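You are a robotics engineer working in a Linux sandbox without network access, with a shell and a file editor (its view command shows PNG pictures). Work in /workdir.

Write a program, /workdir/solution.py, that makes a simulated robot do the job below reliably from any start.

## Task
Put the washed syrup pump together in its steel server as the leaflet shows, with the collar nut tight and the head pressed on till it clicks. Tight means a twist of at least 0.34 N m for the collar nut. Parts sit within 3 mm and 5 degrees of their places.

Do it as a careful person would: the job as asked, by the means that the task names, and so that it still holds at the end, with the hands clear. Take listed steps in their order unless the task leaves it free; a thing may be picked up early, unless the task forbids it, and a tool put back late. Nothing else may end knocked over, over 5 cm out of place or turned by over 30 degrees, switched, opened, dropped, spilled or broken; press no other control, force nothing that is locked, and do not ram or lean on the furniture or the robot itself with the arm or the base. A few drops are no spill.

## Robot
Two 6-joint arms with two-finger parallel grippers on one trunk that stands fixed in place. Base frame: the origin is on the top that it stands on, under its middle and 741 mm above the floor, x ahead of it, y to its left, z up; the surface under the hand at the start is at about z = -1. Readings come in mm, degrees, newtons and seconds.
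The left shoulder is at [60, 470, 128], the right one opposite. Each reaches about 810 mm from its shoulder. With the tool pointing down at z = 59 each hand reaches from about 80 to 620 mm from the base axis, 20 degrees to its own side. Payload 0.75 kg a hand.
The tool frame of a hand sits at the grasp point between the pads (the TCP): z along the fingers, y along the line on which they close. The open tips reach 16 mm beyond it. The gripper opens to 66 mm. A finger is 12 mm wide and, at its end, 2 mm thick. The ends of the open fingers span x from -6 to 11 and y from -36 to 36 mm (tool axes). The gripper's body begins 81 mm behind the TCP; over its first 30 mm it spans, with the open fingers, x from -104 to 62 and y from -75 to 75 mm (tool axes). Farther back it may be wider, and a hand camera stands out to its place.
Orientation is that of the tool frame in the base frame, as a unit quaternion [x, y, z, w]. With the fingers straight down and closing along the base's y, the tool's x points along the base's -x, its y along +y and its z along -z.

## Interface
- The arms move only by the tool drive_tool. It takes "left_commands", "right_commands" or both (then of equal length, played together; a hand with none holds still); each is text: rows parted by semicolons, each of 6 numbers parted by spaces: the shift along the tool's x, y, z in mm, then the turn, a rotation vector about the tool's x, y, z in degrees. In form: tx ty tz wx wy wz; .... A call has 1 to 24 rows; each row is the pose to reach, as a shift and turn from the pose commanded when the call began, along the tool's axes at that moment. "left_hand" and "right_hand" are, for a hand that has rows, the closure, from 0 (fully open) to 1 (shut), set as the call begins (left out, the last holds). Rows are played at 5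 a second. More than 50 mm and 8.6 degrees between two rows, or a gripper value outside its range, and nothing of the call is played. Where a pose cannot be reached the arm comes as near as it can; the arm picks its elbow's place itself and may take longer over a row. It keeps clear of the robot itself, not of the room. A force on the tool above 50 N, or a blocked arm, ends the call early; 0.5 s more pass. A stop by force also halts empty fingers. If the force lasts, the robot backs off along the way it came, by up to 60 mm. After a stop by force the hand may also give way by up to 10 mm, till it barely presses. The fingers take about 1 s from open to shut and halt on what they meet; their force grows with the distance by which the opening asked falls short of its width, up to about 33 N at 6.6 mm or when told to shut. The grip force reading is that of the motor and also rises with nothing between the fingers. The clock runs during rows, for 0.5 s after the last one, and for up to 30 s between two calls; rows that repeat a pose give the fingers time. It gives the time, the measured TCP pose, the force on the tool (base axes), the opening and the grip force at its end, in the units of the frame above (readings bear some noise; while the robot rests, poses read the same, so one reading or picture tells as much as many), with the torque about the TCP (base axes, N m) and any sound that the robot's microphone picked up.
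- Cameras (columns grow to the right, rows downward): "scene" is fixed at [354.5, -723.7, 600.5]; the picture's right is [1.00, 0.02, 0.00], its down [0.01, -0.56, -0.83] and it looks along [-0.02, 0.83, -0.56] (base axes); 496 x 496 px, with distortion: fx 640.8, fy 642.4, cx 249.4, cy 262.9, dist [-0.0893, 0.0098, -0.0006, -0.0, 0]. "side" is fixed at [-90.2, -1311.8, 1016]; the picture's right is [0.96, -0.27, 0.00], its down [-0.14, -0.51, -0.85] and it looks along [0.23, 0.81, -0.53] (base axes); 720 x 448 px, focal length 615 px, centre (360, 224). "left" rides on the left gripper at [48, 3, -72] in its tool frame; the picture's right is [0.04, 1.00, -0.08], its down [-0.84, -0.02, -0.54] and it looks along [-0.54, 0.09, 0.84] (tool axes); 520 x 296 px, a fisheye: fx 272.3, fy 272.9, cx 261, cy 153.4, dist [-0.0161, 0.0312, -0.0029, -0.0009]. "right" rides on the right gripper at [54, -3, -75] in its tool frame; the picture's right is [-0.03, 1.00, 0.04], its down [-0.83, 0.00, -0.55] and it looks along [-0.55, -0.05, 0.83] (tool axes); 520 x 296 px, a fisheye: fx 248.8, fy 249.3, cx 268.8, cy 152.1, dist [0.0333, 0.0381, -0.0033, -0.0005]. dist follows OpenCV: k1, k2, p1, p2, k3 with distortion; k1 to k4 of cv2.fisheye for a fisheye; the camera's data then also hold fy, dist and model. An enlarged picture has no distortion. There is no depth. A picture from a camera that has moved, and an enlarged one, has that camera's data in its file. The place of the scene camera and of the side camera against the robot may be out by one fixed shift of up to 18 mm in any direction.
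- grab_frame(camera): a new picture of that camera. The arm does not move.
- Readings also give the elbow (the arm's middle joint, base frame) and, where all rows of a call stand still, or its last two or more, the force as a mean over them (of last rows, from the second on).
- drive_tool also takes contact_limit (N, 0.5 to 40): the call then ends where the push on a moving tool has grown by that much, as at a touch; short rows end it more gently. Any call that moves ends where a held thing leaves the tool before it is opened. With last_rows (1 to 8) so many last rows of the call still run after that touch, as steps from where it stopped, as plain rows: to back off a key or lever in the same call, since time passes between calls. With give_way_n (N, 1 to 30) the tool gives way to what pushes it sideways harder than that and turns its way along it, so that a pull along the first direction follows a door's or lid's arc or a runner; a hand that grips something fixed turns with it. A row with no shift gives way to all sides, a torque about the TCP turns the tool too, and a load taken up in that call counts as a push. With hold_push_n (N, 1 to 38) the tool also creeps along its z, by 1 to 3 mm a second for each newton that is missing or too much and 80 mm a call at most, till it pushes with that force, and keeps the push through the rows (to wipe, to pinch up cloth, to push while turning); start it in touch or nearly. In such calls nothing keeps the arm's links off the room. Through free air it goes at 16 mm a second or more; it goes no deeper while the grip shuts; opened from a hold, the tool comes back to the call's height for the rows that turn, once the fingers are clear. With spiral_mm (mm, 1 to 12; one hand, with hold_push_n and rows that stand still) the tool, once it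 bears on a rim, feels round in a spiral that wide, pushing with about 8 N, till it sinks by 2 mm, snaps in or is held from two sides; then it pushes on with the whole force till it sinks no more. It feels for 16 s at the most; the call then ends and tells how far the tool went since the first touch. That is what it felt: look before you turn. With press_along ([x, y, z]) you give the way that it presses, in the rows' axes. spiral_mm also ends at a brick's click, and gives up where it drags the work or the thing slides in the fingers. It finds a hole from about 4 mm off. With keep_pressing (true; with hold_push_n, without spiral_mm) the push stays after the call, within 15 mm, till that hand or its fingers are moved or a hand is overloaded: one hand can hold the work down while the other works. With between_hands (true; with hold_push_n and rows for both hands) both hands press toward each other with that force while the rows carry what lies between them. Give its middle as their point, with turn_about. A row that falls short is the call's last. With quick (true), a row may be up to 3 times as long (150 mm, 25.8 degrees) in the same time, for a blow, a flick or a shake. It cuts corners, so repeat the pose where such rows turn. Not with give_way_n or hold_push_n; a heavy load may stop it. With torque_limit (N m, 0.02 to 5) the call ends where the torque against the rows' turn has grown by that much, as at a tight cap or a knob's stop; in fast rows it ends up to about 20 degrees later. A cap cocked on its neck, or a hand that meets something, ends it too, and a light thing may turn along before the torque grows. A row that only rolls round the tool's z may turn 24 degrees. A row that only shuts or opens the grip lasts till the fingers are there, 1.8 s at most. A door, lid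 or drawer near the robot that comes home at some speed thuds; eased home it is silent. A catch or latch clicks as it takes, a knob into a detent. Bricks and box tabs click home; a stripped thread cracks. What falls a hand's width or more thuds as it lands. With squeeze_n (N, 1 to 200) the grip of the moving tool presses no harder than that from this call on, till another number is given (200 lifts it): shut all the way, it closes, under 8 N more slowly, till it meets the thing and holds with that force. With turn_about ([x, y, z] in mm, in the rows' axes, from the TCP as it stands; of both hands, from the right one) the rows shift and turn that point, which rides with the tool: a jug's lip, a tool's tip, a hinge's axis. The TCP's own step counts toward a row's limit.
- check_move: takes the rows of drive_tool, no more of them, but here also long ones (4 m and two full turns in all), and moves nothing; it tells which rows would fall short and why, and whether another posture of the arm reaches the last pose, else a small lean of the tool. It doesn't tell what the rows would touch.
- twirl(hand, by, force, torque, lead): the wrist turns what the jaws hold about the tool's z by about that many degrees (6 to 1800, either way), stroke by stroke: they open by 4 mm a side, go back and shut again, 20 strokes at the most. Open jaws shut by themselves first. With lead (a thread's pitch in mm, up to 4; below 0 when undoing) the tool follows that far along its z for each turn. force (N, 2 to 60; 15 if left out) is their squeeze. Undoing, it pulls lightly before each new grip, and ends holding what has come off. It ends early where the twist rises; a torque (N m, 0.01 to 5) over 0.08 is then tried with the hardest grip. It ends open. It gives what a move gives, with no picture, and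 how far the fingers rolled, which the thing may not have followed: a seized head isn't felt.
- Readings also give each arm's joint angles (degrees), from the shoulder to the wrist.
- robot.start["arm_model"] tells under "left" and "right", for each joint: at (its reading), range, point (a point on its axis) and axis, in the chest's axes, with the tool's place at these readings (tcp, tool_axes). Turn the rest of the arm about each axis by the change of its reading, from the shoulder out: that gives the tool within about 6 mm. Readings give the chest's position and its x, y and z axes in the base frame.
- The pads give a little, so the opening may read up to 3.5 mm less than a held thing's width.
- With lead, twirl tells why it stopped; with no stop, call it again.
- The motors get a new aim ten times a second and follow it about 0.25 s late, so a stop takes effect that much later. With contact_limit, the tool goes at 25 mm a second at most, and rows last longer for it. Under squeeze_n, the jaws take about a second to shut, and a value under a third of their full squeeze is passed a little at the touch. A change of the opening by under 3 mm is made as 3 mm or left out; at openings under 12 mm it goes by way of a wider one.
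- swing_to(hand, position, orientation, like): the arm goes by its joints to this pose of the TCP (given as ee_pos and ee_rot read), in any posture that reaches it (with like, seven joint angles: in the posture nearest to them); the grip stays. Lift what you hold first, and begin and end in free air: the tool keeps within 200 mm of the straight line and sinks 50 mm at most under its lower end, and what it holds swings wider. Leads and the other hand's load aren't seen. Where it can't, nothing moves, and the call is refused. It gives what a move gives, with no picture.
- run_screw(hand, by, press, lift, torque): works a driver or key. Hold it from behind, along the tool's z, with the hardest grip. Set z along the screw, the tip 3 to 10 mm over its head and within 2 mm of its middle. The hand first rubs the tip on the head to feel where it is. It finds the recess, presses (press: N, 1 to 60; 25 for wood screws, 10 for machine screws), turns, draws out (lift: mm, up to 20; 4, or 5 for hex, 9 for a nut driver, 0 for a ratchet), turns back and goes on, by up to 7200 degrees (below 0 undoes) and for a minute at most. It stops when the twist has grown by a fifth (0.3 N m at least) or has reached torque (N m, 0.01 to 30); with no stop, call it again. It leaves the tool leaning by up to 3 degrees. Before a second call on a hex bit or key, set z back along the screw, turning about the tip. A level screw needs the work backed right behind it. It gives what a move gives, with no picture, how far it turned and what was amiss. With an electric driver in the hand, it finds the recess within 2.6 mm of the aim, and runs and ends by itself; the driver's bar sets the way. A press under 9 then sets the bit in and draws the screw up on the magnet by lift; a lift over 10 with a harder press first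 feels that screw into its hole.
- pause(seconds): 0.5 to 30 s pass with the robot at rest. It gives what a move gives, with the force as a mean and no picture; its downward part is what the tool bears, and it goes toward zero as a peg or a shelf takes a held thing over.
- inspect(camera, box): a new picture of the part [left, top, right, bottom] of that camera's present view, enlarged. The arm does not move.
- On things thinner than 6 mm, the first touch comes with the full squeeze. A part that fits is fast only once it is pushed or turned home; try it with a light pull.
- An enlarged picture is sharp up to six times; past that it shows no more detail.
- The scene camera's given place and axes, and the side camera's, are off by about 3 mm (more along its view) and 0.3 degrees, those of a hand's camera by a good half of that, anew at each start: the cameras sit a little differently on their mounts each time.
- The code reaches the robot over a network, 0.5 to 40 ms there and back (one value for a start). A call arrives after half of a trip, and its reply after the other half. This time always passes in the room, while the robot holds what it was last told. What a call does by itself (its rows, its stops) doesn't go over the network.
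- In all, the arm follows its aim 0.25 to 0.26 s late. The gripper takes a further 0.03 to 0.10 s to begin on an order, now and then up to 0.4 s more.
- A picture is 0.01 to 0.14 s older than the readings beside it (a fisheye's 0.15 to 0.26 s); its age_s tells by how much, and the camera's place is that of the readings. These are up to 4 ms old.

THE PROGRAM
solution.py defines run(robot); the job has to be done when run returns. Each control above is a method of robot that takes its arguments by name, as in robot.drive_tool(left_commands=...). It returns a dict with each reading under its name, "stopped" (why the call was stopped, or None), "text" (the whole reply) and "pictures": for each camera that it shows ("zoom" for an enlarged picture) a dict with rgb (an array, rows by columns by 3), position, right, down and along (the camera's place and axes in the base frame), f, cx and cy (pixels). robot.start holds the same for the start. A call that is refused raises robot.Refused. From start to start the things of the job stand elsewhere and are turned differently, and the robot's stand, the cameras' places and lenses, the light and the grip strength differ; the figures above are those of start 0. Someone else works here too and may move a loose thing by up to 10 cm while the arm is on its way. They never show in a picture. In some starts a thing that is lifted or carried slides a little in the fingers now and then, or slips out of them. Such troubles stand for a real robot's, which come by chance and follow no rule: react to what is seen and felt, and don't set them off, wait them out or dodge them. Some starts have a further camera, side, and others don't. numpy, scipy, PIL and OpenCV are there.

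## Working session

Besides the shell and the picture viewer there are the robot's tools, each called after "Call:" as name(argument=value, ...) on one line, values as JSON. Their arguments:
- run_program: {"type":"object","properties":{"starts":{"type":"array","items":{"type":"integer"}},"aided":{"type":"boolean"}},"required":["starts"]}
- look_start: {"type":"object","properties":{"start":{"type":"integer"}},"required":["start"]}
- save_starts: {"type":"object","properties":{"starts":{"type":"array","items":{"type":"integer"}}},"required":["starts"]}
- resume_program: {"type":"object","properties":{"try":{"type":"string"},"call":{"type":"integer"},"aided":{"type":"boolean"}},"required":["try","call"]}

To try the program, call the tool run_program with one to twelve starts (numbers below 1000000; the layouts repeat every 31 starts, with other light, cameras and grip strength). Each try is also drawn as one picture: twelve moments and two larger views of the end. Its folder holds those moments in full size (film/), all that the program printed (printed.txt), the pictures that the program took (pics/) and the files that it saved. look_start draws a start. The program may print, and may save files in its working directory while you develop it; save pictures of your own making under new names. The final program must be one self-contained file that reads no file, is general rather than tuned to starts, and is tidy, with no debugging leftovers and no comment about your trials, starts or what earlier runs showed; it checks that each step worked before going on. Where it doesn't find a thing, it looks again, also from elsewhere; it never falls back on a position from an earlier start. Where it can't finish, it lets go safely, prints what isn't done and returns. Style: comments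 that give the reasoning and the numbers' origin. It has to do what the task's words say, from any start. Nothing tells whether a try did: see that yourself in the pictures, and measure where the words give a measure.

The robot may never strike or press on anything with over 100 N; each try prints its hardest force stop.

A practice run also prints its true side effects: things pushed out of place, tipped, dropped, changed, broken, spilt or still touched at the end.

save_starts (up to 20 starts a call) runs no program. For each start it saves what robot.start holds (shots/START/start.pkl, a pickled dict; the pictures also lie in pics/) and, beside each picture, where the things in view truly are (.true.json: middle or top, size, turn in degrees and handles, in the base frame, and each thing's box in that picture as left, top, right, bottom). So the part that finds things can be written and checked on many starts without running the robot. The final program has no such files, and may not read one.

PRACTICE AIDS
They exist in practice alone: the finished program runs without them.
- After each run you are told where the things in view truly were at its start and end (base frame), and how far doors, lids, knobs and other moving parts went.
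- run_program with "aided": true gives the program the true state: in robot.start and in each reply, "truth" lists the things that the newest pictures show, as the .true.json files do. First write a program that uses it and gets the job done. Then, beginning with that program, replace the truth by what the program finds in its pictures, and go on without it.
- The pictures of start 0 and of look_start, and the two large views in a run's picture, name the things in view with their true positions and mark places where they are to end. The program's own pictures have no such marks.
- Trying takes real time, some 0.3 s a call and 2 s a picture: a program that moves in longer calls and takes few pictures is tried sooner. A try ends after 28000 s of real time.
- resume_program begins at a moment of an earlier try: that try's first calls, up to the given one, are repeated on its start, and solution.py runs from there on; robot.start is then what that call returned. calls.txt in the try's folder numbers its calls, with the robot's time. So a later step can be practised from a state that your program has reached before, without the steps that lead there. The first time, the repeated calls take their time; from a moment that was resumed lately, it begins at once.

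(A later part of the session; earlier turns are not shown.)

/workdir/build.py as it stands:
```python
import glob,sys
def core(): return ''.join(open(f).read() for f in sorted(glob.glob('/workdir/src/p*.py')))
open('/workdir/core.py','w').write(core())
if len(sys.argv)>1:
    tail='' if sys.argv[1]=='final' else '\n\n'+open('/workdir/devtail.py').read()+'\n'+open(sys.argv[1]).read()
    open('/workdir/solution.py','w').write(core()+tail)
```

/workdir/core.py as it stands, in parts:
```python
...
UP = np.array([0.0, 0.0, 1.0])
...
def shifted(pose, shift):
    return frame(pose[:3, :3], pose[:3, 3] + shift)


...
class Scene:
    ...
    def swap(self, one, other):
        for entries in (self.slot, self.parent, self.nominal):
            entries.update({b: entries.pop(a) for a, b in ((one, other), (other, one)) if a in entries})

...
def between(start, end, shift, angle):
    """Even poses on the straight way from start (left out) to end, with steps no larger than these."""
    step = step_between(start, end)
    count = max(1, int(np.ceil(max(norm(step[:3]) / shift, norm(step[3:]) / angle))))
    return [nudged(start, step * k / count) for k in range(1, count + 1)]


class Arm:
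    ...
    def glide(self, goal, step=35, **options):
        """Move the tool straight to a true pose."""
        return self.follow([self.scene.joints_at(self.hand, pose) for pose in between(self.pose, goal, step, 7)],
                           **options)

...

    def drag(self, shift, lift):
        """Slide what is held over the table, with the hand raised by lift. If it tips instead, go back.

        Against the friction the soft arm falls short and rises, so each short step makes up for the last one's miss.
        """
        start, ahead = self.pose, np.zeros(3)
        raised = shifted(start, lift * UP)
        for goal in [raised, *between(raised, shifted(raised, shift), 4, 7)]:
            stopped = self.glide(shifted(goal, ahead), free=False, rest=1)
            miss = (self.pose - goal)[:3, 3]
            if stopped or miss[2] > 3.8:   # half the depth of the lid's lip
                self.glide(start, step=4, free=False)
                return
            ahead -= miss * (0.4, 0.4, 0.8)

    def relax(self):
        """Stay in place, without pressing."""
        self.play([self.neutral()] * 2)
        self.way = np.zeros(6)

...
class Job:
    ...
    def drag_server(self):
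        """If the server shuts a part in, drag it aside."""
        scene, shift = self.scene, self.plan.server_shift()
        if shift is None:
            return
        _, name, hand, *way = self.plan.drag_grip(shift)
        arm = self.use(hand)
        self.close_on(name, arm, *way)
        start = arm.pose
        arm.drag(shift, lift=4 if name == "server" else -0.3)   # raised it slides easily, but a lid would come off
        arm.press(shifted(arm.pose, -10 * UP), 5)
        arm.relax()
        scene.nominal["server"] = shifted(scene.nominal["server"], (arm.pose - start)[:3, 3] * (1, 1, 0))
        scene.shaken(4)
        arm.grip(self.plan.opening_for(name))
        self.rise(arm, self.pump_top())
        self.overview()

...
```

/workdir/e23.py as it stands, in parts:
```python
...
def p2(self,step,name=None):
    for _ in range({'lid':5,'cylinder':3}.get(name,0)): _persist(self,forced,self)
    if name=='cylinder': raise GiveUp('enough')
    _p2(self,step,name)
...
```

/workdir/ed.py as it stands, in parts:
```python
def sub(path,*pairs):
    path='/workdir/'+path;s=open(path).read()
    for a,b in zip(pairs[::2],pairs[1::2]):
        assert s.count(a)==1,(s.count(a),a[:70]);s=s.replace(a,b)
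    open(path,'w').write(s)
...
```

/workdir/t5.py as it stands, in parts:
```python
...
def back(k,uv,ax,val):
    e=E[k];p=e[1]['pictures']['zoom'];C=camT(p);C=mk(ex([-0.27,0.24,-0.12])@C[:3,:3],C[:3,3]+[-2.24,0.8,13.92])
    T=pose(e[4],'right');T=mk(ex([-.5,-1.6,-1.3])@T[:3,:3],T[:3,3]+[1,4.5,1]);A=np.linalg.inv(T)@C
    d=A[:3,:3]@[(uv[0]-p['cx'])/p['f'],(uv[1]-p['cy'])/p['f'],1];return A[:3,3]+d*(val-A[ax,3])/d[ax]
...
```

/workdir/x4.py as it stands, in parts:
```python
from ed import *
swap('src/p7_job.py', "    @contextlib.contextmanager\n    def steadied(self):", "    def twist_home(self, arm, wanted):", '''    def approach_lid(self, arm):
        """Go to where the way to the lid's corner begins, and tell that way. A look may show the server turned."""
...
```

Call:
run_program(starts=[333,313,341,338], aided=true)

```text
start 333: the program ran to its end; ended at 782 s after 605 calls; force stops 0; side effects: none; picture: runs/068_start333/film.png
truly, at the start (base frame, mm): syrup server middle [424.0, 6.0, 45.0], turned -32.0 degrees; server lid middle [235.0, 157.0, 10.0], turned 39.0 degrees; pump cylinder middle [367.0, 254.0, 46.0], turned 41.0 degrees; valve ball middle [452.0, -218.0, 1.0], turned -127.0 degrees; pump spring middle [510.0, -40.0, 17.0], turned -86.0 degrees; pump plunger middle [482.0, 106.0, 47.0], turned 119.0 degrees; portion ring middle [137.0, 52.0, 2.0], turned -39.0 degrees; valve ball middle [541.0, -93.0, 1.0], turned 134.0 degrees; collar nut middle [270.0, -179.0, 6.0], turned -61.0 degrees; pump head middle [158.0, -135.0, 10.0], turned 172.0 degrees; ball rest middle [237.0, -46.0, -1.0], turned -76.0 degrees; letter tile middle [371.0, 331.0, 1.0], turned -68.0 degrees; scrap tray middle [242.0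, -324.0, 7.0], turned -131.0 degrees; letter tile middle [423.0, 379.0, 1.0], turned 29.0 degrees; letter tile middle [306.0, 403.0, 1.0], turned -105.0 degrees; leaflet middle [679.0, -27.0, 131.0], turned -91.0 degrees
truly, at the end (base frame, mm): syrup server middle [353.0, -58.0, 45.0], turned -7.0 degrees; server lid middle [354.0, -59.0, 102.0], turned 83.0 degrees; pump cylinder middle [367.0, 254.0, 46.0], turned 41.0 degrees; valve ball middle [452.0, -218.0, 1.0], turned -127.0 degrees; pump spring middle [510.0, -40.0, 17.0], turned -86.0 degrees; pump plunger middle [482.0, 106.0, 47.0], turned 119.0 degrees; portion ring middle [137.0, 52.0, 2.0], turned -39.0 degrees; valve ball middle [541.0, -93.0, 1.0], turned 134.0 degrees; collar nut middle [270.0, -179.0, 6.0], turned -61.0 degrees; pump head middle [158.0, -135.0, 10.0], turned 172.0 degrees; letter tile middle [223.0, 514.0, 1.0], turned -129.0 degrees; letter tile middle [313.0, 477.0, 1.0], turned -124.0 degrees; letter tile middle [237.0, 437.0, 1.0], turned 13.0 degrees; letter tile middle [413.0, 471.0, 1.0], turned -136.0 degrees; letter tile middle [306.0, 403.0, 1.0], turned -105.0 degrees; letter board middle [380.0, 728.0, 3.0], turned -88.0 degrees
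  Z 0 -0 -0 -0 0 0 0 0 1 2 2 1 2 2 2 2 3 2 3 tilt 0 push -4
Trying again: stopped in row 1 (left hand): the arm was blocked; the commanded pose is now the measured one.
#121 None TROUBLE stopped in row 1 (left hand): the arm was blocked; the commanded pose is now the measured 
Trying again: the server is not where it was.
#129 None TROUBLE the server is not where it was
  Z -0 -0 -0 -0 0 1 2 2 2 3 3 4 3 3 5 5 6 6 6 tilt 2 push -5
DRAG 140 1 [  8. -70.] server right lean 0 off -30 true (array([  3., -71.,   0.]), 5.0) tilt [([2, 0], [3.4, 10.9, -10.8])]
  Z 3 4 4 4 2 2 1 2 2 2 4 5 8 6 4 3 3 3 6 tilt 3 push -4
DRAG 200 1 [ 46. -53.] server right lean 0 off 30 true (array([ 50., -57.,   0.]), -1.0) tilt [([1, 0], [-7.1, -2.7, -16.2])]
  Z -0 1 0 5 2 3 5 2 8 tilt 3 push -6
DRAG 257 2 [-45.  53.] server right lean 0 off 30 true (array([-28.,  22.,   0.]), 1.0) tilt [([1, 0], [-8.2, 16.4, 3.9])]
  Z 1 0 0 9 tilt 4 push -6
DRAG 296 4 [ 43. -14.] server right lean 0 off 0 true (array([16., -9.,  0.]), -1.0) tilt [([1, 0], [19.2, 6.2, 0.6])]
  Z 0 2 0 6 2 6 2 7 7 3 3 4 3 3 6 6 4 7 6 tilt 3 push -2
DRAG 337 1 [-45.  53.] server right lean 0 off 30 true (array([-46.,  54.,   0.]), -2.0) tilt [([1, 0], [4.0, 1.3, -7.8])]
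  Z 0 1 1 1 2 2 2 3 4 tilt 3 push 17
DRAG 483 1 [ 43. -55.] lid right lean 0 off 2 true (array([-3., -2.,  0.]), 3.0) tilt [([0, 3], [-5.3, -9.0, 1.1])]
  Z -0 0 1 2 1 2 2 3 3 3 4 tilt 5 push 21
DRAG 522 1 [ 46. -53.] lid right lean 0 off 0 true (array([-5., -3.,  0.]), 4.0) tilt [([0, 1], [-14.3, -13.1, 2.7])]
  Z -0 1 0 2 3 3 4 tilt 5 push 16
DRAG 563 2 [ 68. -18.] lid right lean 0 off -5 true (array([ 6., -8.,  0.]), 8.0) tilt [([0, 3], [5.5, 3.3, 2.3])]
Not done: cylinder, inlet ball, spring, plunger, nut, ring, outlet ball, head (enough).

start 313: the program ran to its end; ended at 855 s after 620 calls; force stops 0; side effects: none; picture: runs/068_start313/film.png
truly, at the start (base frame, mm): syrup server middle [407.0, -51.0, 44.0], turned -80.0 degrees; server lid middle [373.0, 96.0, 10.0], turned -76.0 degrees; pump cylinder middle [353.0, -237.0, 45.0], turned -154.0 degrees; valve ball middle [539.0, -107.0, 1.0], turned 84.0 degrees; pump spring middle [445.0, 238.0, 16.0], turned 17.0 degrees; pump plunger middle [235.0, -153.0, 46.0], turned 123.0 degrees; portion ring middle [422.0, -210.0, 1.0], turned -88.0 degrees; valve ball middle [290.0, -244.0, 1.0], turned 97.0 degrees; collar nut middle [175.0, -18.0, 6.0], turned 17.0 degrees; pump head middle [115.0, -205.0, 9.0], turned -51.0 degrees; ball rest middle [290.0, -85.0, -2.0], turned 110.0 degrees; letter tile middle [322.0, 276.0, 2.0], turned -111.0 degrees; letter tile middle [210.0, 273.0, 2.0], turned -109.0 degrees; letter tile middle [424.0, 310.0, 2.0], turned 53.0 degrees; letter tile middle [373.0, 364.0, 2.0], turned -109.0 degrees; scrap tray middle [302.0, -449.0, 6.0], turned -112.0 degrees
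truly, at the end (base frame, mm): syrup server middle [415.0, -120.0, 44.0], turned -77.0 degrees; server lid middle [416.0, -121.0, 101.0], turned -77.0 degrees; pump cylinder middle [353.0, -237.0, 45.0], turned -154.0 degrees; valve ball middle [539.0, -107.0, 1.0], turned 84.0 degrees; pump spring middle [445.0, 238.0, 16.0], turned 17.0 degrees; pump plunger middle [235.0, -153.0, 46.0], turned 123.0 degrees; portion ring middle [422.0, -210.0, 1.0], turned -88.0 degrees; valve ball middle [290.0, -244.0, 1.0], turned 97.0 degrees; collar nut middle [175.0, -18.0, 6.0], turned 17.0 degrees; pump head middle [115.0, -205.0, 9.0], turned -51.0 degrees; scrap tray middle [302.0, -449.0, 6.0], turned -112.0 degrees; letter board middle [383.0, 674.0, 3.0], turned -103.0 degrees; letter tile middle [295.0, 424.0, 2.0], turned -77.0 degrees; letter tile middle [410.0, 421.0, 2.0], turned -66.0 degrees; letter tile middle [209.0, 368.0, 2.0], turned -20.0 degrees; letter tile middle [373.0, 364.0, 2.0], turned -109.0 degrees
  Z 3 3 4 2 3 5 2 4 5 4 5 5 3 3 7 2 3 4 8 tilt 2 push -2
DRAG 60 2 [ 45. -54.] server right lean 0 off -30 true (array([ 7., -4.,  0.]), -1.0) tilt [([0, 0], [-2.9, -8.2, -0.6])]
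  Z 3 3 2 5 1 3 5 1 5 4 4 4 1 2 5 6 6 2 3 tilt 1 push -3
DRAG 109 1 [ 44. -55.] server right lean 0 off -30 true (array([ 45., -57.,   0.]), 0.0) tilt [([1, 0], [-2.0, -1.0, -9.7])]
  Z 2 1 1 2 2 3 13 tilt 1 push -1
DRAG 171 1 [-65.  26.] server right lean 0 off 30 true (array([-10.,   9.,   0.]), 0.0) tilt [([0, 0], [-12.2, -4.3, 12.8])]
  Z 3 2 2 2 3 4 4 4 3 4 4 4 4 tilt 2 push -3
DRAG 204 3 [-42.  16.] server right lean 0 off 30 true (array([-44.,  16.,   0.]), 0.0) tilt [([2, 0], [4.8, 2.5, -5.3])]
  Z 1 3 2 6 2 2 3 9 tilt 2 push -2
DRAG 256 1 [ 42. -16.] server right lean 0 off -60 true (array([ 6., -4.,  0.]), -2.0) tilt [([0, 0], [7.7, 2.4, -1.3])]
Trying again: the lid is not where it was.
#360 None TROUBLE the lid is not where it was
  Z 0 -0 0 -0 -1 -0 -1 -1 -0 -1 -1 -1 -1 tilt 0 push 3
DRAG 463 1 [ 42. -17.] lid right lean 0 off -5 true (array([ 42., -16.,   0.]), 4.0) tilt [([0, 0], [-10.8, -4.4, -0.7])]
  Z -0 -1 -1 -0 -0 -1 -1 -1 -1 2 -1 -1 0 -1 2 -1 -1 -2 -1 tilt 0 push 14
DRAG 509 1 [-46.  53.] lid right lean 0 off 2 true (array([-45.,  51.,   0.]), -3.0) tilt [([0, 0], [-3.1, -12.8, -1.4])]
  Z -0 0 -0 0 -0 -0 -0 -0 -1 -1 -0 -1 -1 -1 -1 -1 -1 -1 -1 tilt 0 push 11
DRAG 559 2 [ 10. -69.] lid right lean 0 off -3 true (array([ 11., -69.,   0.]), 4.0) tilt [([0, 0], [4.3, 10.0, -1.9])]
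Not done: cylinder, inlet ball, spring, plunger, nut, ring, outlet ball, head (enough).

start 341: the program ran to its end; ended at 688 s after 534 calls; force stops 0; side effects: none; picture: runs/068_start341/film.png
truly, at the start (base frame, mm): syrup server middle [210.0, -220.0, 48.0], turned 171.0 degrees; server lid middle [376.0, 213.0, 14.0], turned 129.0 degrees; pump cylinder middle [425.0, -15.0, 49.0], turned 98.0 degrees; valve ball middle [278.0, 126.0, 6.0], turned 143.0 degrees; pump spring middle [514.0, 163.0, 21.0], turned 98.0 degrees; pump plunger middle [325.0, 95.0, 50.0], turned 1.0 degrees; portion ring middle [374.0, -103.0, 6.0], turned -32.0 degrees; valve ball middle [211.0, -37.0, 6.0], turned 92.0 degrees; collar nut middle [409.0, -187.0, 10.0], turned -19.0 degrees; pump head middle [151.0, 29.0, 14.0], turned -66.0 degrees; ball rest middle [291.0, -3.0, 3.0], turned -94.0 degrees; scrap tray middle [334.0, -402.0, 9.0], turned -107.0 degrees; leaflet middle [652.0, 49.0, 123.0], turned -87.0 degrees; letter tile middle [293.0, 342.0, 6.0], turned -58.0 degrees; leaflet middle [597.0, -492.0, 123.0], turned -119.0 degrees; letter tile middle [206.0, 345.0, 6.0], turned -100.0 degrees
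truly, at the end (base frame, mm): syrup server middle [197.0, -290.0, 48.0], turned 167.0 degrees; server lid middle [198.0, -289.0, 104.0], turned 77.0 degrees; pump cylinder middle [425.0, -15.0, 49.0], turned 98.0 degrees; valve ball middle [278.0, 126.0, 6.0], turned 143.0 degrees; pump spring middle [514.0, 163.0, 21.0], turned 98.0 degrees; pump plunger middle [325.0, 95.0, 50.0], turned 1.0 degrees; portion ring middle [374.0, -103.0, 6.0], turned -32.0 degrees; valve ball middle [211.0, -37.0, 6.0], turned 92.0 degrees; collar nut middle [409.0, -187.0, 10.0], turned -19.0 degrees; pump head middle [151.0, 29.0, 14.0], turned -66.0 degrees; letter tile middle [204.0, 481.0, 6.0], turned -95.0 degrees; letter tile middle [342.0, 465.0, 6.0], turned -128.0 degrees; letter board middle [338.0, 704.0, 8.0], turned -87.0 degrees; letter tile middle [416.0, 483.0, 6.0], turned -83.0 degrees; letter tile middle [222.0, 407.0, 6.0], turned -1.0 degrees; scrap tray middle [334.0, -402.0, 9.0], turned -107.0 degrees
  Z 1 2 2 6 2 7 2 5 3 3 3 8 tilt 3 push -6
DRAG 56 10 [65. 26.] server right lean 0 off -30 true (array([5., 0., 0.]), 0.0) tilt [([0, 0], [9.6, 5.9, 0.6])]
  Z 2 3 3 4 4 4 4 4 4 4 5 4 4 4 4 4 4 4 4 tilt 2 push -8
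DRAG 97 10 [-11. -69.] server right lean 0 off 0 true (array([-12., -71.,   0.]), 0.0) tilt [([1, 0], [3.9, 5.9, -9.6])]
  Z 0 3 3 5 4 4 3 5 3 4 4 4 4 5 3 5 4 3 4 tilt 3 push -9
DRAG 143 5 [-54.  44.] server right lean 0 off 30 true (array([-56.,  46.,   0.]), -1.0) tilt [([1, 0], [0.7, -2.6, -12.0])]
  Z 2 4 3 3 4 4 4 4 4 4 4 4 4 4 4 4 5 6 6 tilt 2 push -10
DRAG 193 6 [ 54. -45.] server right lean 0 off 30 true (array([ 59., -43.,   0.]), 0.0) tilt [([2, 0], [-2.5, 0.0, -13.2])]
  Z 0 2 3 4 4 4 4 7 3 3 8 3 3 3 3 3 5 4 4 tilt 3 push -6
DRAG 246 5 [12. 69.] server right lean 0 off 0 true (array([12., 70.,  0.]), 0.0) tilt [([0, 0], [-1.3, -6.5, -9.7])]
  Z 0 0 0 -0 -0 -1 -1 -0 -1 -1 -0 -0 -0 -1 -0 -0 0 -0 -0 tilt 1 push 12
DRAG 388 10 [-69.  12.] lid right lean 0 off 7 true (array([-68.,  13.,   0.]), -7.0) tilt [([0, 1], [5.0, -4.4, 1.7])]
  Z -0 0 1 0 0 -0 -0 -0 -0 -0 -0 -1 -0 0 -0 -1 -1 -0 -1 tilt 1 push 10
DRAG 438 8 [-20. -67.] lid right lean 0 off -3 true (array([-20., -67.,   0.]), 2.0) tilt [([0, 0], [2.5, 9.0, 0.1])]
  Z 0 0 -1 -1 -1 -1 -1 -0 -0 -1 -0 1 0 -1 -1 -1 0 0 -1 tilt 0 push 8
DRAG 486 4 [ 68. -18.] lid right lean 0 off -5 true (array([ 67., -18.,   0.]), 2.0) tilt [([0, 0], [-8.6, -0.3, -1.1])]
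Not done: cylinder, inlet ball, spring, plunger, nut, ring, outlet ball, head (enough).

start 338: the program ran to its end; ended at 622 s after 444 calls; force stops 0; side effects: none; picture: runs/068_start338/film.png
truly, at the start (base frame, mm): syrup server middle [379.0, -85.0, 45.0], turned 6.0 degrees; server lid middle [322.0, 79.0, 11.0], turned -91.0 degrees; pump cylinder middle [277.0, -329.0, 46.0], turned -17.0 degrees; valve ball middle [189.0, 15.0, 2.0], turned -10.0 degrees; pump spring middle [419.0, 44.0, 17.0], turned -38.0 degrees; pump plunger middle [188.0, 85.0, 47.0], turned 180.0 degrees; portion ring middle [470.0, -33.0, 3.0], turned 46.0 degrees; valve ball middle [208.0, -156.0, 2.0], turned -163.0 degrees; collar nut middle [142.0, -41.0, 7.0], turned -32.0 degrees; pump head middle [473.0, -254.0, 10.0], turned 147.0 degrees; letter tile middle [358.0, 244.0, 3.0], turned -44.0 degrees; ball rest middle [275.0, -110.0, 0.0], turned -91.0 degrees; leaflet middle [635.0, 11.0, 133.0], turned -89.0 degrees; letter tile middle [238.0, 284.0, 3.0], turned -86.0 degrees; scrap tray middle [315.0, -458.0, 7.0], turned -31.0 degrees; letter tile middle [382.0, 349.0, 3.0], turned -3.0 degrees
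truly, at the end (base frame, mm): syrup server middle [376.0, -165.0, 45.0], turned 5.0 degrees; server lid middle [375.0, -166.0, 101.0], turned -85.0 degrees; pump cylinder middle [277.0, -329.0, 46.0], turned -17.0 degrees; valve ball middle [189.0, 15.0, 2.0], turned -10.0 degrees; pump spring middle [419.0, 44.0, 17.0], turned -38.0 degrees; pump plunger middle [188.0, 85.0, 47.0], turned 180.0 degrees; portion ring middle [470.0, -33.0, 3.0], turned 46.0 degrees; valve ball middle [208.0, -156.0, 2.0], turned -163.0 degrees; collar nut middle [142.0, -41.0, 7.0], turned -32.0 degrees; pump head middle [473.0, -254.0, 10.0], turned 147.0 degrees; letter board middle [330.0, 671.0, 4.0], turned -79.0 degrees; scrap tray middle [315.0, -458.0, 7.0], turned -31.0 degrees; letter tile middle [255.0, 420.0, 3.0], turned -51.0 degrees; leaflet middle [547.0, -554.0, 133.0], turned -80.0 degrees; letter tile middle [399.0, 454.0, 3.0], turned -105.0 degrees; letter tile middle [307.0, 379.0, 3.0], turned -47.0 degrees
  Z 2 1 0 1 2 3 4 4 4 4 4 4 4 4 4 4 4 4 4 tilt 2 push -3
DRAG 58 1 [  7. -70.] server right lean 0 off 0 true (array([  8., -71.,   0.]), 0.0) tilt [([1, 0], [5.9, 7.6, -8.2])]
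  Z 0 0 0 0 11 tilt 5 push -3
DRAG 117 2 [36. 26.] server right lean 0 off -30 true (array([ 3., -1.,  0.]), 1.0) tilt [([0, 0], [11.1, 6.2, 0.7])]
  Z 0 0 0 0 10 tilt 5 push -5
DRAG 158 2 [36. 26.] server right lean 0 off -30 true (array([2., 0., 0.]), 0.0) tilt [([0, 0], [10.6, 7.2, 0.2])]
  Z 0 0 0 9 tilt 5 push -7
DRAG 197 2 [-5. 45.] server right lean 0 off 0 true (array([-5.,  6.,  0.]), 0.0) tilt [([0, 0], [2.8, 11.4, 1.9])]
  Z 0 -0 0 9 tilt 5 push -7
DRAG 233 1 [70.  8.] server right lean 0 off 90 true (array([2., 0., 0.]), 1.0) tilt [([0, 0], [9.7, 7.8, 0.6])]
  Z -0 1 0 0 0 -0 -0 -0 -0 -0 -0 -0 -1 tilt 0 push 11
DRAG 310 2 [45.  5.] lid right lean 0 off 7 true (array([45.,  7.,  0.]), -2.0) tilt [([0, 0], [-11.6, -5.5, 1.5])]
  Z -0 0 1 0 0 -0 -0 -0 -0 -0 -0 -0 -0 tilt 0 push 8
DRAG 349 2 [-41.  19.] lid right lean 0 off 6 true (array([-39.,  18.,   0.]), -2.0) tilt [([0, 0], [9.1, 1.6, 2.8])]
  Z -0 0 0 0 0 -0 -0 -0 -0 -1 -0 -0 -0 tilt 0 push 3
DRAG 397 2 [-20. -40.] lid right lean 0 off -3 true (array([-19., -39.,   0.]), 1.0) tilt [([0, 0], [6.2, 8.5, 0.5])]
Not done: cylinder, inlet ball, spring, plunger, nut, ring, outlet ball, head (enough).
```

```bash
cd /workdir && python3 - <<'E'
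from ed import *
swap('src/p4_arms.py','    def drag(self, shift, lift):','    def relax(self):','''    def drag_level(self, shift):
        """Slide what is held over the table without lifting it. If it tips instead, go back.

        Against the friction the soft arm falls short and rises, so each short step makes up for the last one's miss.
        """
        start, ahead = shifted(self.pose, -0.3 * UP), np.zeros(3)
        for goal in [start, *between(start, shifted(start, shift), 4, 7)]:
            stopped = self.glide(shifted(goal, ahead), free=False, rest=1)
            miss = (self.pose - goal)[:3, 3]
            if stopped or miss[2] > 3.8:   # half the depth of the lid's lip
                self.glide(start, step=4, free=False)
                return
            ahead -= miss * (0.4, 0.4, 0.8)

''')
sub('src/p7_job.py','''        arm.drag(shift, lift=4 if name == "server" else -0.3)   # raised it slides easily, but a lid would come off
''','''        if name == "server":
            arm.glide(shifted(start, shift), step=4, free=False)
        else:
            arm.drag_level(shift)   # or the lid would come off
''')
s=open('/workdir/e23.py').read()
s=s.replace("{'lid':5,'cylinder':3}","{'lid':5}").replace("if name=='cylinder': raise","if name=='lid': raise")
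open('/workdir/e24.py','w').write(s)
E
python3 build.py e24.py; python3 -c "import ast;ast.parse(open('solution.py').read())"; awk 'length>120{print FILENAME": "FNR}' core.py; grep -n '"lid"' src/p2_shapes.py | head; grep -n -A8 '"server":' src/p2_shapes.py | head -30
```

```text
164:    "lid": Shape(squares=[(57.6, 10.0)], boxes=[(15, 57.6, 7, 10.0), (15, 46.3, 0, 8)], period=90, **NECK),
159:    "server": Shape(
160-        squares=[(60.6, 97.8), (48.3, 97.8), (47.0, 96.1)], lines=SERVER_CORNERS,
161-        boxes=[(47.0, 60.6, 0, 96.1), (48.3, 60.6, 90, 97.8)], period=90),
162-    "closed": Shape(   # the server under its lid, for finding it again
163-        squares=[(60.6, 97.8), (57.6, 100.6)], lines=SERVER_CORNERS, boxes=[(0, 60.6, 0, 97.8)], period=90),
164-    "lid": Shape(squares=[(57.6, 10.0)], boxes=[(15, 57.6, 7, 10.0), (15, 46.3, 0, 8)], period=90, **NECK),
165-    "neck": Shape(**NECK),   # of the seated lid, whose edge cannot be told from the server's rim in glare
166-    "cylinder": Shape(
167-        rings=[(21.5, 99.8), (15.6, 99.8), (14.1, 98.4), (21.5, 91.2), (17.65, 0)],
```

Call:
run_program(starts=[333,313,341,338], aided=true)

```text
start 333: the program ran to its end; ended at 439 s after 299 calls; force stops 0; side effects: none; picture: runs/069_start333/film.png
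truly, at the start (base frame, mm): syrup server middle [424.0, 6.0, 45.0], turned -32.0 degrees; server lid middle [235.0, 157.0, 10.0], turned 39.0 degrees; pump cylinder middle [367.0, 254.0, 46.0], turned 41.0 degrees; valve ball middle [452.0, -218.0, 1.0], turned -127.0 degrees; pump spring middle [510.0, -40.0, 17.0], turned -86.0 degrees; pump plunger middle [482.0, 106.0, 47.0], turned 119.0 degrees; portion ring middle [137.0, 52.0, 2.0], turned -39.0 degrees; valve ball middle [541.0, -93.0, 1.0], turned 134.0 degrees; collar nut middle [270.0, -179.0, 6.0], turned -61.0 degrees; pump head middle [158.0, -135.0, 10.0], turned 172.0 degrees; ball rest middle [237.0, -46.0, -1.0], turned -76.0 degrees; letter tile middle [371.0, 331.0, 1.0], turned -68.0 degrees; scrap tray middle [242.0, -324.0, 7.0], turned -131.0 degrees; letter tile middle [423.0, 379.0, 1.0], turned 29.0 degrees; letter tile middle [306.0, 403.0, 1.0], turned -105.0 degrees; leaflet middle [679.0, -27.0, 131.0], turned -91.0 degrees
truly, at the end (base frame, mm): syrup server middle [345.0, 31.0, 45.0], turned -32.0 degrees; server lid middle [235.0, 157.0, 10.0], turned 39.0 degrees; pump cylinder middle [367.0, 254.0, 46.0], turned 41.0 degrees; valve ball middle [452.0, -218.0, 1.0], turned -127.0 degrees; pump spring middle [510.0, -40.0, 17.0], turned -86.0 degrees; pump plunger middle [482.0, 106.0, 47.0], turned 119.0 degrees; portion ring middle [137.0, 52.0, 2.0], turned -39.0 degrees; valve ball middle [541.0, -93.0, 1.0], turned 134.0 degrees; collar nut middle [270.0, -179.0, 6.0], turned -61.0 degrees; pump head middle [158.0, -135.0, 10.0], turned 172.0 degrees; letter tile middle [223.0, 514.0, 1.0], turned -129.0 degrees; letter tile middle [313.0, 477.0, 1.0], turned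 -124.0 degrees; letter tile middle [237.0, 437.0, 1.0], turned 13.0 degrees; letter tile middle [413.0, 471.0, 1.0], turned -136.0 degrees; letter tile middle [306.0, 403.0, 1.0], turned -105.0 degrees; leaflet middle [543.0, -480.0, 131.0], turned -65.0 degrees
  Z  tilt 0 push 0
Trying again: the server is not where it was.
#94 None TROUBLE the server is not where it was
  Z  tilt 0 push 0
DRAG 105 3 [-31.  63.] server left lean 0 off 30 true (array([-32.,  52.,   0.]), -2.0) tilt [([1, 0], [9.0, -19.3, -2.8])]
  Z  tilt 0 push 0
DRAG 143 1 [ 28. -64.] server right lean 5 off 30 true (array([ 21., -47.,   0.]), -4.0) tilt [([4, 0], [3.6, 21.9, 0.5])]
  Z  tilt 0 push 0
DRAG 175 3 [12. 69.] server left lean 5 off -30 true (array([ 3., 51.,  0.]), 3.0) tilt [([2, 0], [4.1, -20.6, -1.2])]
  Z  tilt 0 push 0
DRAG 210 1 [ -9. -69.] server right lean 0 off -30 true (array([-22., -52.,   0.]), 3.0) tilt [([2, 0], [3.6, 20.4, 0.0])]
  Z  tilt 0 push 0
DRAG 253 2 [ 4. 70.] server left lean 5 off -30 true (array([-4., 55.,  0.]), 2.0) tilt [([1, 0], [5.9, -19.9, -1.3])]
Not done: lid, cylinder, inlet ball, spring, plunger, nut, ring, outlet ball, head (enough).

start 313: the program ran to its end; ended at 315 s after 215 calls; force stops 0; side effects: none; picture: runs/069_start313/film.png
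truly, at the start (base frame, mm): syrup server middle [407.0, -51.0, 44.0], turned -80.0 degrees; server lid middle [373.0, 96.0, 10.0], turned -76.0 degrees; pump cylinder middle [353.0, -237.0, 45.0], turned -154.0 degrees; valve ball middle [539.0, -107.0, 1.0], turned 84.0 degrees; pump spring middle [445.0, 238.0, 16.0], turned 17.0 degrees; pump plunger middle [235.0, -153.0, 46.0], turned 123.0 degrees; portion ring middle [422.0, -210.0, 1.0], turned -88.0 degrees; valve ball middle [290.0, -244.0, 1.0], turned 97.0 degrees; collar nut middle [175.0, -18.0, 6.0], turned 17.0 degrees; pump head middle [115.0, -205.0, 9.0], turned -51.0 degrees; ball rest middle [290.0, -85.0, -2.0], turned 110.0 degrees; letter tile middle [322.0, 276.0, 2.0], turned -111.0 degrees; letter tile middle [210.0, 273.0, 2.0], turned -109.0 degrees; letter tile middle [424.0, 310.0, 2.0], turned 53.0 degrees; letter tile middle [373.0, 364.0, 2.0], turned -109.0 degrees; scrap tray middle [302.0, -449.0, 6.0], turned -112.0 degrees
truly, at the end (base frame, mm): syrup server middle [447.0, -102.0, 44.0], turned -78.0 degrees; server lid middle [373.0, 96.0, 10.0], turned -76.0 degrees; pump cylinder middle [353.0, -237.0, 45.0], turned -154.0 degrees; valve ball middle [539.0, -107.0, 1.0], turned 84.0 degrees; pump spring middle [445.0, 238.0, 16.0], turned 17.0 degrees; pump plunger middle [235.0, -153.0, 46.0], turned 123.0 degrees; portion ring middle [422.0, -210.0, 1.0], turned -88.0 degrees; valve ball middle [290.0, -244.0, 1.0], turned 97.0 degrees; collar nut middle [175.0, -18.0, 6.0], turned 17.0 degrees; pump head middle [115.0, -205.0, 9.0], turned -51.0 degrees; scrap tray middle [302.0, -449.0, 6.0], turned -112.0 degrees; letter board middle [383.0, 674.0, 3.0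], turned -103.0 degrees; letter tile middle [295.0, 424.0, 2.0], turned -77.0 degrees; letter tile middle [410.0, 421.0, 2.0], turned -66.0 degrees; letter tile middle [209.0, 368.0, 2.0], turned -20.0 degrees; letter tile middle [373.0, 364.0, 2.0], turned -109.0 degrees
  Z  tilt 0 push 0
DRAG 61 2 [ 45. -54.] server right lean 0 off -30 true (array([ 41., -49.,   0.]), 1.0) tilt [([0, 0], [-4.8, 1.0, -0.2])]
  Z  tilt 0 push 0
DRAG 95 3 [-44.  -9.] server right lean 0 off 0 true (array([-40., -11.,   0.]), 0.0) tilt [([0, 0], [8.1, 5.2, -0.2])]
  Z  tilt 0 push 0
DRAG 127 2 [44.  9.] server right lean 15 off 0 true (array([40., 11.,  0.]), 0.0) tilt [([0, 0], [-10.3, -6.2, -1.3])]
  Z  tilt 0 push 0
DRAG 153 3 [-43.  14.] server right lean 0 off 30 true (array([-36.,   8.,   0.]), 0.0) tilt [([0, 0], [6.7, 4.1, 1.7])]
  Z  tilt 0 push 0
DRAG 185 1 [ 42. -15.] server right lean 0 off -60 true (array([ 35., -10.,   0.]), 1.0) tilt [([0, 0], [-9.9, -3.5, 1.9])]
Not done: lid, cylinder, inlet ball, spring, plunger, nut, ring, outlet ball, head (enough).

start 341: the program ran to its end; ended at 336 s after 219 calls; force stops 0; side effects: none; picture: runs/069_start341/film.png
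truly, at the start (base frame, mm): syrup server middle [210.0, -220.0, 48.0], turned 171.0 degrees; server lid middle [376.0, 213.0, 14.0], turned 129.0 degrees; pump cylinder middle [425.0, -15.0, 49.0], turned 98.0 degrees; valve ball middle [278.0, 126.0, 6.0], turned 143.0 degrees; pump spring middle [514.0, 163.0, 21.0], turned 98.0 degrees; pump plunger middle [325.0, 95.0, 50.0], turned 1.0 degrees; portion ring middle [374.0, -103.0, 6.0], turned -32.0 degrees; valve ball middle [211.0, -37.0, 6.0], turned 92.0 degrees; collar nut middle [409.0, -187.0, 10.0], turned -19.0 degrees; pump head middle [151.0, 29.0, 14.0], turned -66.0 degrees; ball rest middle [291.0, -3.0, 3.0], turned -94.0 degrees; scrap tray middle [334.0, -402.0, 9.0], turned -107.0 degrees; leaflet middle [652.0, 49.0, 123.0], turned -87.0 degrees; letter tile middle [293.0, 342.0, 6.0], turned -58.0 degrees; leaflet middle [597.0, -492.0, 123.0], turned -119.0 degrees; letter tile middle [206.0, 345.0, 6.0], turned -100.0 degrees
truly, at the end (base frame, mm): syrup server middle [235.0, -189.0, 48.0], turned 172.0 degrees; server lid middle [376.0, 213.0, 14.0], turned 129.0 degrees; pump cylinder middle [425.0, -15.0, 49.0], turned 98.0 degrees; valve ball middle [278.0, 126.0, 6.0], turned 143.0 degrees; pump spring middle [514.0, 163.0, 21.0], turned 98.0 degrees; pump plunger middle [325.0, 95.0, 50.0], turned 1.0 degrees; portion ring middle [374.0, -103.0, 6.0], turned -32.0 degrees; valve ball middle [211.0, -37.0, 6.0], turned 92.0 degrees; collar nut middle [409.0, -187.0, 10.0], turned -19.0 degrees; pump head middle [151.0, 29.0, 14.0], turned -66.0 degrees; letter tile middle [204.0, 481.0, 6.0], turned -95.0 degrees; letter tile middle [342.0, 465.0, 6.0], turned -128.0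 degrees; letter board middle [338.0, 704.0, 8.0], turned -87.0 degrees; letter tile middle [416.0, 483.0, 6.0], turned -83.0 degrees; letter tile middle [222.0, 407.0, 6.0], turned -1.0 degrees; scrap tray middle [334.0, -402.0, 9.0], turned -107.0 degrees
Trying again: the server is not where it was.
#56 None TROUBLE the server is not where it was
  Z  tilt 0 push 0
DRAG 67 4 [10. 69.] server right lean 0 off 0 true (array([10., 65.,  0.]), 0.0) tilt [([0, 0], [-2.2, -9.8, 0.7])]
  Z  tilt 0 push 0
DRAG 98 9 [-43. -55.] server right lean 0 off 30 true (array([-40., -55.,   0.]), -1.0) tilt [([0, 0], [5.1, 6.3, 0.3])]
  Z  tilt 0 push 0
DRAG 128 4 [ 69. -11.] server right lean 0 off 0 true (array([ 66., -11.,   0.]), 0.0) tilt [([0, 0], [-8.8, -3.6, -2.7])]
  Z  tilt 0 push 0
DRAG 156 6 [-25.  65.] server right lean 0 off -30 true (array([-21.,  61.,   0.]), 0.0) tilt [([0, 0], [0.8, -10.2, -0.4])]
  Z  tilt 0 push 0
DRAG 184 10 [65. 25.] server right lean 0 off -30 true (array([59., 23.,  0.]), 1.0) tilt [([0, 0], [-9.0, -5.8, 1.6])]
Not done: lid, cylinder, inlet ball, spring, plunger, nut, ring, outlet ball, head (enough).

start 338: the program ran to its end; ended at 338 s after 217 calls; force stops 0; side effects: none; picture: runs/069_start338/film.png
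truly, at the start (base frame, mm): syrup server middle [379.0, -85.0, 45.0], turned 6.0 degrees; server lid middle [322.0, 79.0, 11.0], turned -91.0 degrees; pump cylinder middle [277.0, -329.0, 46.0], turned -17.0 degrees; valve ball middle [189.0, 15.0, 2.0], turned -10.0 degrees; pump spring middle [419.0, 44.0, 17.0], turned -38.0 degrees; pump plunger middle [188.0, 85.0, 47.0], turned 180.0 degrees; portion ring middle [470.0, -33.0, 3.0], turned 46.0 degrees; valve ball middle [208.0, -156.0, 2.0], turned -163.0 degrees; collar nut middle [142.0, -41.0, 7.0], turned -32.0 degrees; pump head middle [473.0, -254.0, 10.0], turned 147.0 degrees; letter tile middle [358.0, 244.0, 3.0], turned -44.0 degrees; ball rest middle [275.0, -110.0, 0.0], turned -91.0 degrees; leaflet middle [635.0, 11.0, 133.0], turned -89.0 degrees; letter tile middle [238.0, 284.0, 3.0], turned -86.0 degrees; scrap tray middle [315.0, -458.0, 7.0], turned -31.0 degrees; letter tile middle [382.0, 349.0, 3.0], turned -3.0 degrees
truly, at the end (base frame, mm): syrup server middle [406.0, -149.0, 45.0], turned 10.0 degrees; server lid middle [322.0, 79.0, 11.0], turned -91.0 degrees; pump cylinder middle [277.0, -329.0, 46.0], turned -17.0 degrees; valve ball middle [189.0, 15.0, 2.0], turned -10.0 degrees; pump spring middle [419.0, 44.0, 17.0], turned -38.0 degrees; pump plunger middle [188.0, 85.0, 47.0], turned 180.0 degrees; portion ring middle [470.0, -33.0, 3.0], turned 46.0 degrees; valve ball middle [208.0, -156.0, 2.0], turned -163.0 degrees; collar nut middle [142.0, -41.0, 7.0], turned -32.0 degrees; pump head middle [473.0, -254.0, 10.0], turned 147.0 degrees; letter board middle [330.0, 671.0, 4.0], turned -79.0 degrees; scrap tray middle [315.0, -458.0, 7.0], turned -31.0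 degrees; letter tile middle [255.0, 420.0, 3.0], turned -51.0 degrees; leaflet middle [547.0, -554.0, 133.0], turned -80.0 degrees; letter tile middle [399.0, 454.0, 3.0], turned -105.0 degrees; letter tile middle [307.0, 379.0, 3.0], turned -47.0 degrees
  Z  tilt 0 push 0
DRAG 58 1 [  6. -70.] server right lean 0 off 0 true (array([  3., -64.,   0.]), 1.0) tilt [([0, 0], [3.0, 7.2, 0.4])]
  Z  tilt 0 push 0
DRAG 92 1 [70.  8.] server right lean 0 off -90 true (array([63., 10.,  0.]), 2.0) tilt [([0, 0], [-9.6, -4.1, -0.3])]
  Z  tilt 0 push 0
DRAG 122 1 [-45.  -6.] server right lean 0 off 0 true (array([-39.,  -9.,   0.]), -1.0) tilt [([0, 0], [8.7, 5.3, -0.1])]
  Z  tilt 0 push 0
DRAG 159 2 [45.  6.] server right lean 0 off -90 true (array([39.,  9.,  0.]), 2.0) tilt [([0, 0], [-11.0, -5.6, 0.4])]
  Z  tilt 0 push 0
DRAG 187 1 [-44.  -7.] server right lean 0 off 0 true (array([-39., -10.,   0.]), 0.0) tilt [([0, 0], [7.6, 4.9, 0.8])]
Not done: lid, cylinder, inlet ball, spring, plunger, nut, ring, outlet ball, head (enough).
```

```bash
cd /workdir && rm -rf src_v15 && cp -r src src_v15 && python3 build.py final && cp solution.py final_v15.py && diff final_v13.py solution.py; wc -l solution.py; python3 -m pyflakes solution.py 2>&1 | head; python3 -c "import solution"
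```

```text
1070a1071,1084
>     def drag_level(self, shift):
>         """Slide what is held over the table without lifting it. If it tips instead, go back.
> 
>         Against the friction the soft arm falls short and rises, so each short step makes up for the last one's miss.
>         """
>         start, ahead = shifted(self.pose, -0.3 * UP), np.zeros(3)
>         for goal in [start, *between(start, shifted(start, shift), 4, 7)]:
>             stopped = self.glide(shifted(goal, ahead), free=False, rest=1)
>             miss = (self.pose - goal)[:3, 3]
>             if stopped or miss[2] > 3.8:   # half the depth of the lid's lip
>                 self.glide(start, step=4, free=False)
>                 return
>             ahead -= miss * (0.4, 0.4, 0.8)
> 
1230a1245
>     NEAREST = 125     # least x at which a thing is left: clear of the table's edge and of the arms' feet
1304c1319
<             room = min(room, self.room(hand, pose, self.opening_for(name), (name,), doubt=doubt))
---
>             room = min(room, self.room(hand, pose, self.opening_for(name), self.scene.stack(name), doubt=doubt))
1402,1403c1417,1418
<     def wall_grip(self, shift):
<         """The best way to drag the empty server: cost, hand, tool axes and the middle of the wall to hold.
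---
>     def handles(self, hand, shift):
>         """By what the server can be dragged: the part, its point, the tool's yaw, and a cost.
1405c1420,1421
<         The leading wall is best, since the server then trails straight behind it.
---
>         Of the open server the leading wall is best, since it then trails straight behind. The closed one
>         is held by the pump's neck, with one finger ahead of the other so that it cannot tip.
1407,1413c1423,1440
<         pose, ways = self.scene.pose("server"), []
<         for hand, side, flip, lean in itertools.product(HANDS, range(0, 360, 90), (90, -90), self.LEANS):
<             middle, axes = rot_z(side) @ (53.8, 0, 0), pointing_down(heading(pose[:, 0]) + side + flip, lean)
<             place = self.scene.points("server", middle)
<             cost = sum(self.pick_cost(hand, "server", self.tool_at("server", place + way, axes)) for way in (0, shift))
<             cost += (lean / 25) ** 2 - 0.5 * unit(place - pose[:3, 3]) @ unit(shift)
<             ways.append((cost, hand, axes, middle))
---
>         pose = self.scene.pose("server")
>         neck = next((name for name in ("nut", "cylinder", "lid") if name in self.scene.pinned), None)
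>         if neck:
>             return [(neck, 0, yaw, (wrap(yaw + 90 - heading(shift), 180) / 30) ** 2)
>                     for yaw in self.yaws(hand, pose[:3, 3])]
>         walls = circle(53.8, 0, 4)
>         return [("server", middle, heading(out) + flip, -0.5 * unit(out) @ unit(shift))
>                 for middle, out in zip(walls, walls @ pose[:3, :3].T) for flip in (90, -90)]
> 
>     def drag_grip(self, shift):
>         """The best way to drag the server: cost, the part to hold, hand, tool axes and point."""
>         ways = []
>         for hand, lean in itertools.product(HANDS, self.LEANS):
>             for name, at, yaw, cost in self.handles(hand, shift):
>                 axes = pointing_down(yaw, lean)
>                 cost += sum(self.pick_cost(hand, "server", shifted(self.tool_on(name, axes, at), way))
>                             for way in (0, shift))
>                 ways.append((cost + (lean / 25) ** 2, name, hand, axes, at))
1417,1419c1444,1446
<         """How to shift the empty server if it shuts a part in, or None."""
<         scene, place = self.scene, self.scene.pose("server")[:3, 3]
<         near = [name for name in scene.parent if norm(scene.pose(name)[:3, 3] - place) < 260]
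---
>         """How to shift the server if it shuts a part in, or None."""
>         scene, stack, pose = self.scene, self.scene.stack("server"), self.scene.pose("server")
>         near = [name for name in scene.parent if name not in stack and norm((scene.pose(name) - pose)[:3, 3]) < 260]
1425,1427c1452,1455
<         least, shifts = min(12, self.distance(skin, ["server"]).min() - 1), [(sum(now.values()), None)]
<         for shift in np.vstack([circle(radius, 0, 12) for radius in (30, 60, 90)]):
<             if all(self.distance(skin + share * shift, ["server"]).min() > least for share in np.linspace(0.1, 1, 10)):
---
>         least, shifts = min(5, self.distance(skin, stack).min() - 1), [(sum(now.values()), None)]
>         for shift in np.vstack([circle(radius, 0, 12) for radius in (25, 45, 70, 95)]) @ pose[:3, :3].T:
>             room = min(self.distance(skin + share * shift, stack, brush=5).min() for share in np.linspace(0.1, 1, 10))
>             if room > least and pose[0, 3] + shift[0] > self.NEAREST:
1429,1430c1457,1458
<                 far = max(0, min(norm((place + shift - SHOULDER[hand])[:2]) for hand in HANDS) - 520)
<                 cost = self.wall_grip(shift)[0] / 4 + (far / 50) ** 2 + norm(shift) / 150
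---
>                 far = max(0, min(norm((pose[:3, 3] + shift - SHOULDER[hand])[:2]) for hand in HANDS) - 520)
>                 cost = self.drag_grip(shift)[0] / 4 + (far / 50) ** 2 + norm(shift) / 150 + max(0, 17 - room) / 3
1467c1495
<         usable = (spare > 7) & (spots[:, 0] > 125)
---
>         usable = (spare > 7) & (spots[:, 0] > self.NEAREST)
2299c2327
<         """If the server shuts a part in, drag it aside while it is empty. Pushed higher up, it would tip."""
---
>         """If the server shuts a part in, drag it aside."""
2303c2331
<         _, hand, *way = self.plan.wall_grip(shift)
---
>         _, name, hand, *way = self.plan.drag_grip(shift)
2305c2333
<         self.close_on("server", arm, *way)
---
>         self.close_on(name, arm, *way)
2307c2335,2338
<         arm.glide(shifted(start, shift), step=4, free=False)
---
>         if name == "server":
>             arm.glide(shifted(start, shift), step=4, free=False)
>         else:
>             arm.drag_level(shift)   # or the lid would come off
2312,2313c2343,2344
<         arm.grip(self.plan.opening_for("server"))
<         self.rise(arm, scene.table + SHAPES["server"].height)
---
>         arm.grip(self.plan.opening_for(name))
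>         self.rise(arm, self.pump_top())
2317c2348
<         """Free a part that is hemmed in, by putting its neighbour elsewhere."""
---
>         """Free a part that is hemmed in: put its neighbour elsewhere, or as a last resort shift the server."""
2324a2356,2357
>         elif not (self.plan.direct(name) or self.plan.relay(name)):
>             self.drag_server()
2823 solution.py
python3.13: No module named pyflakes
```

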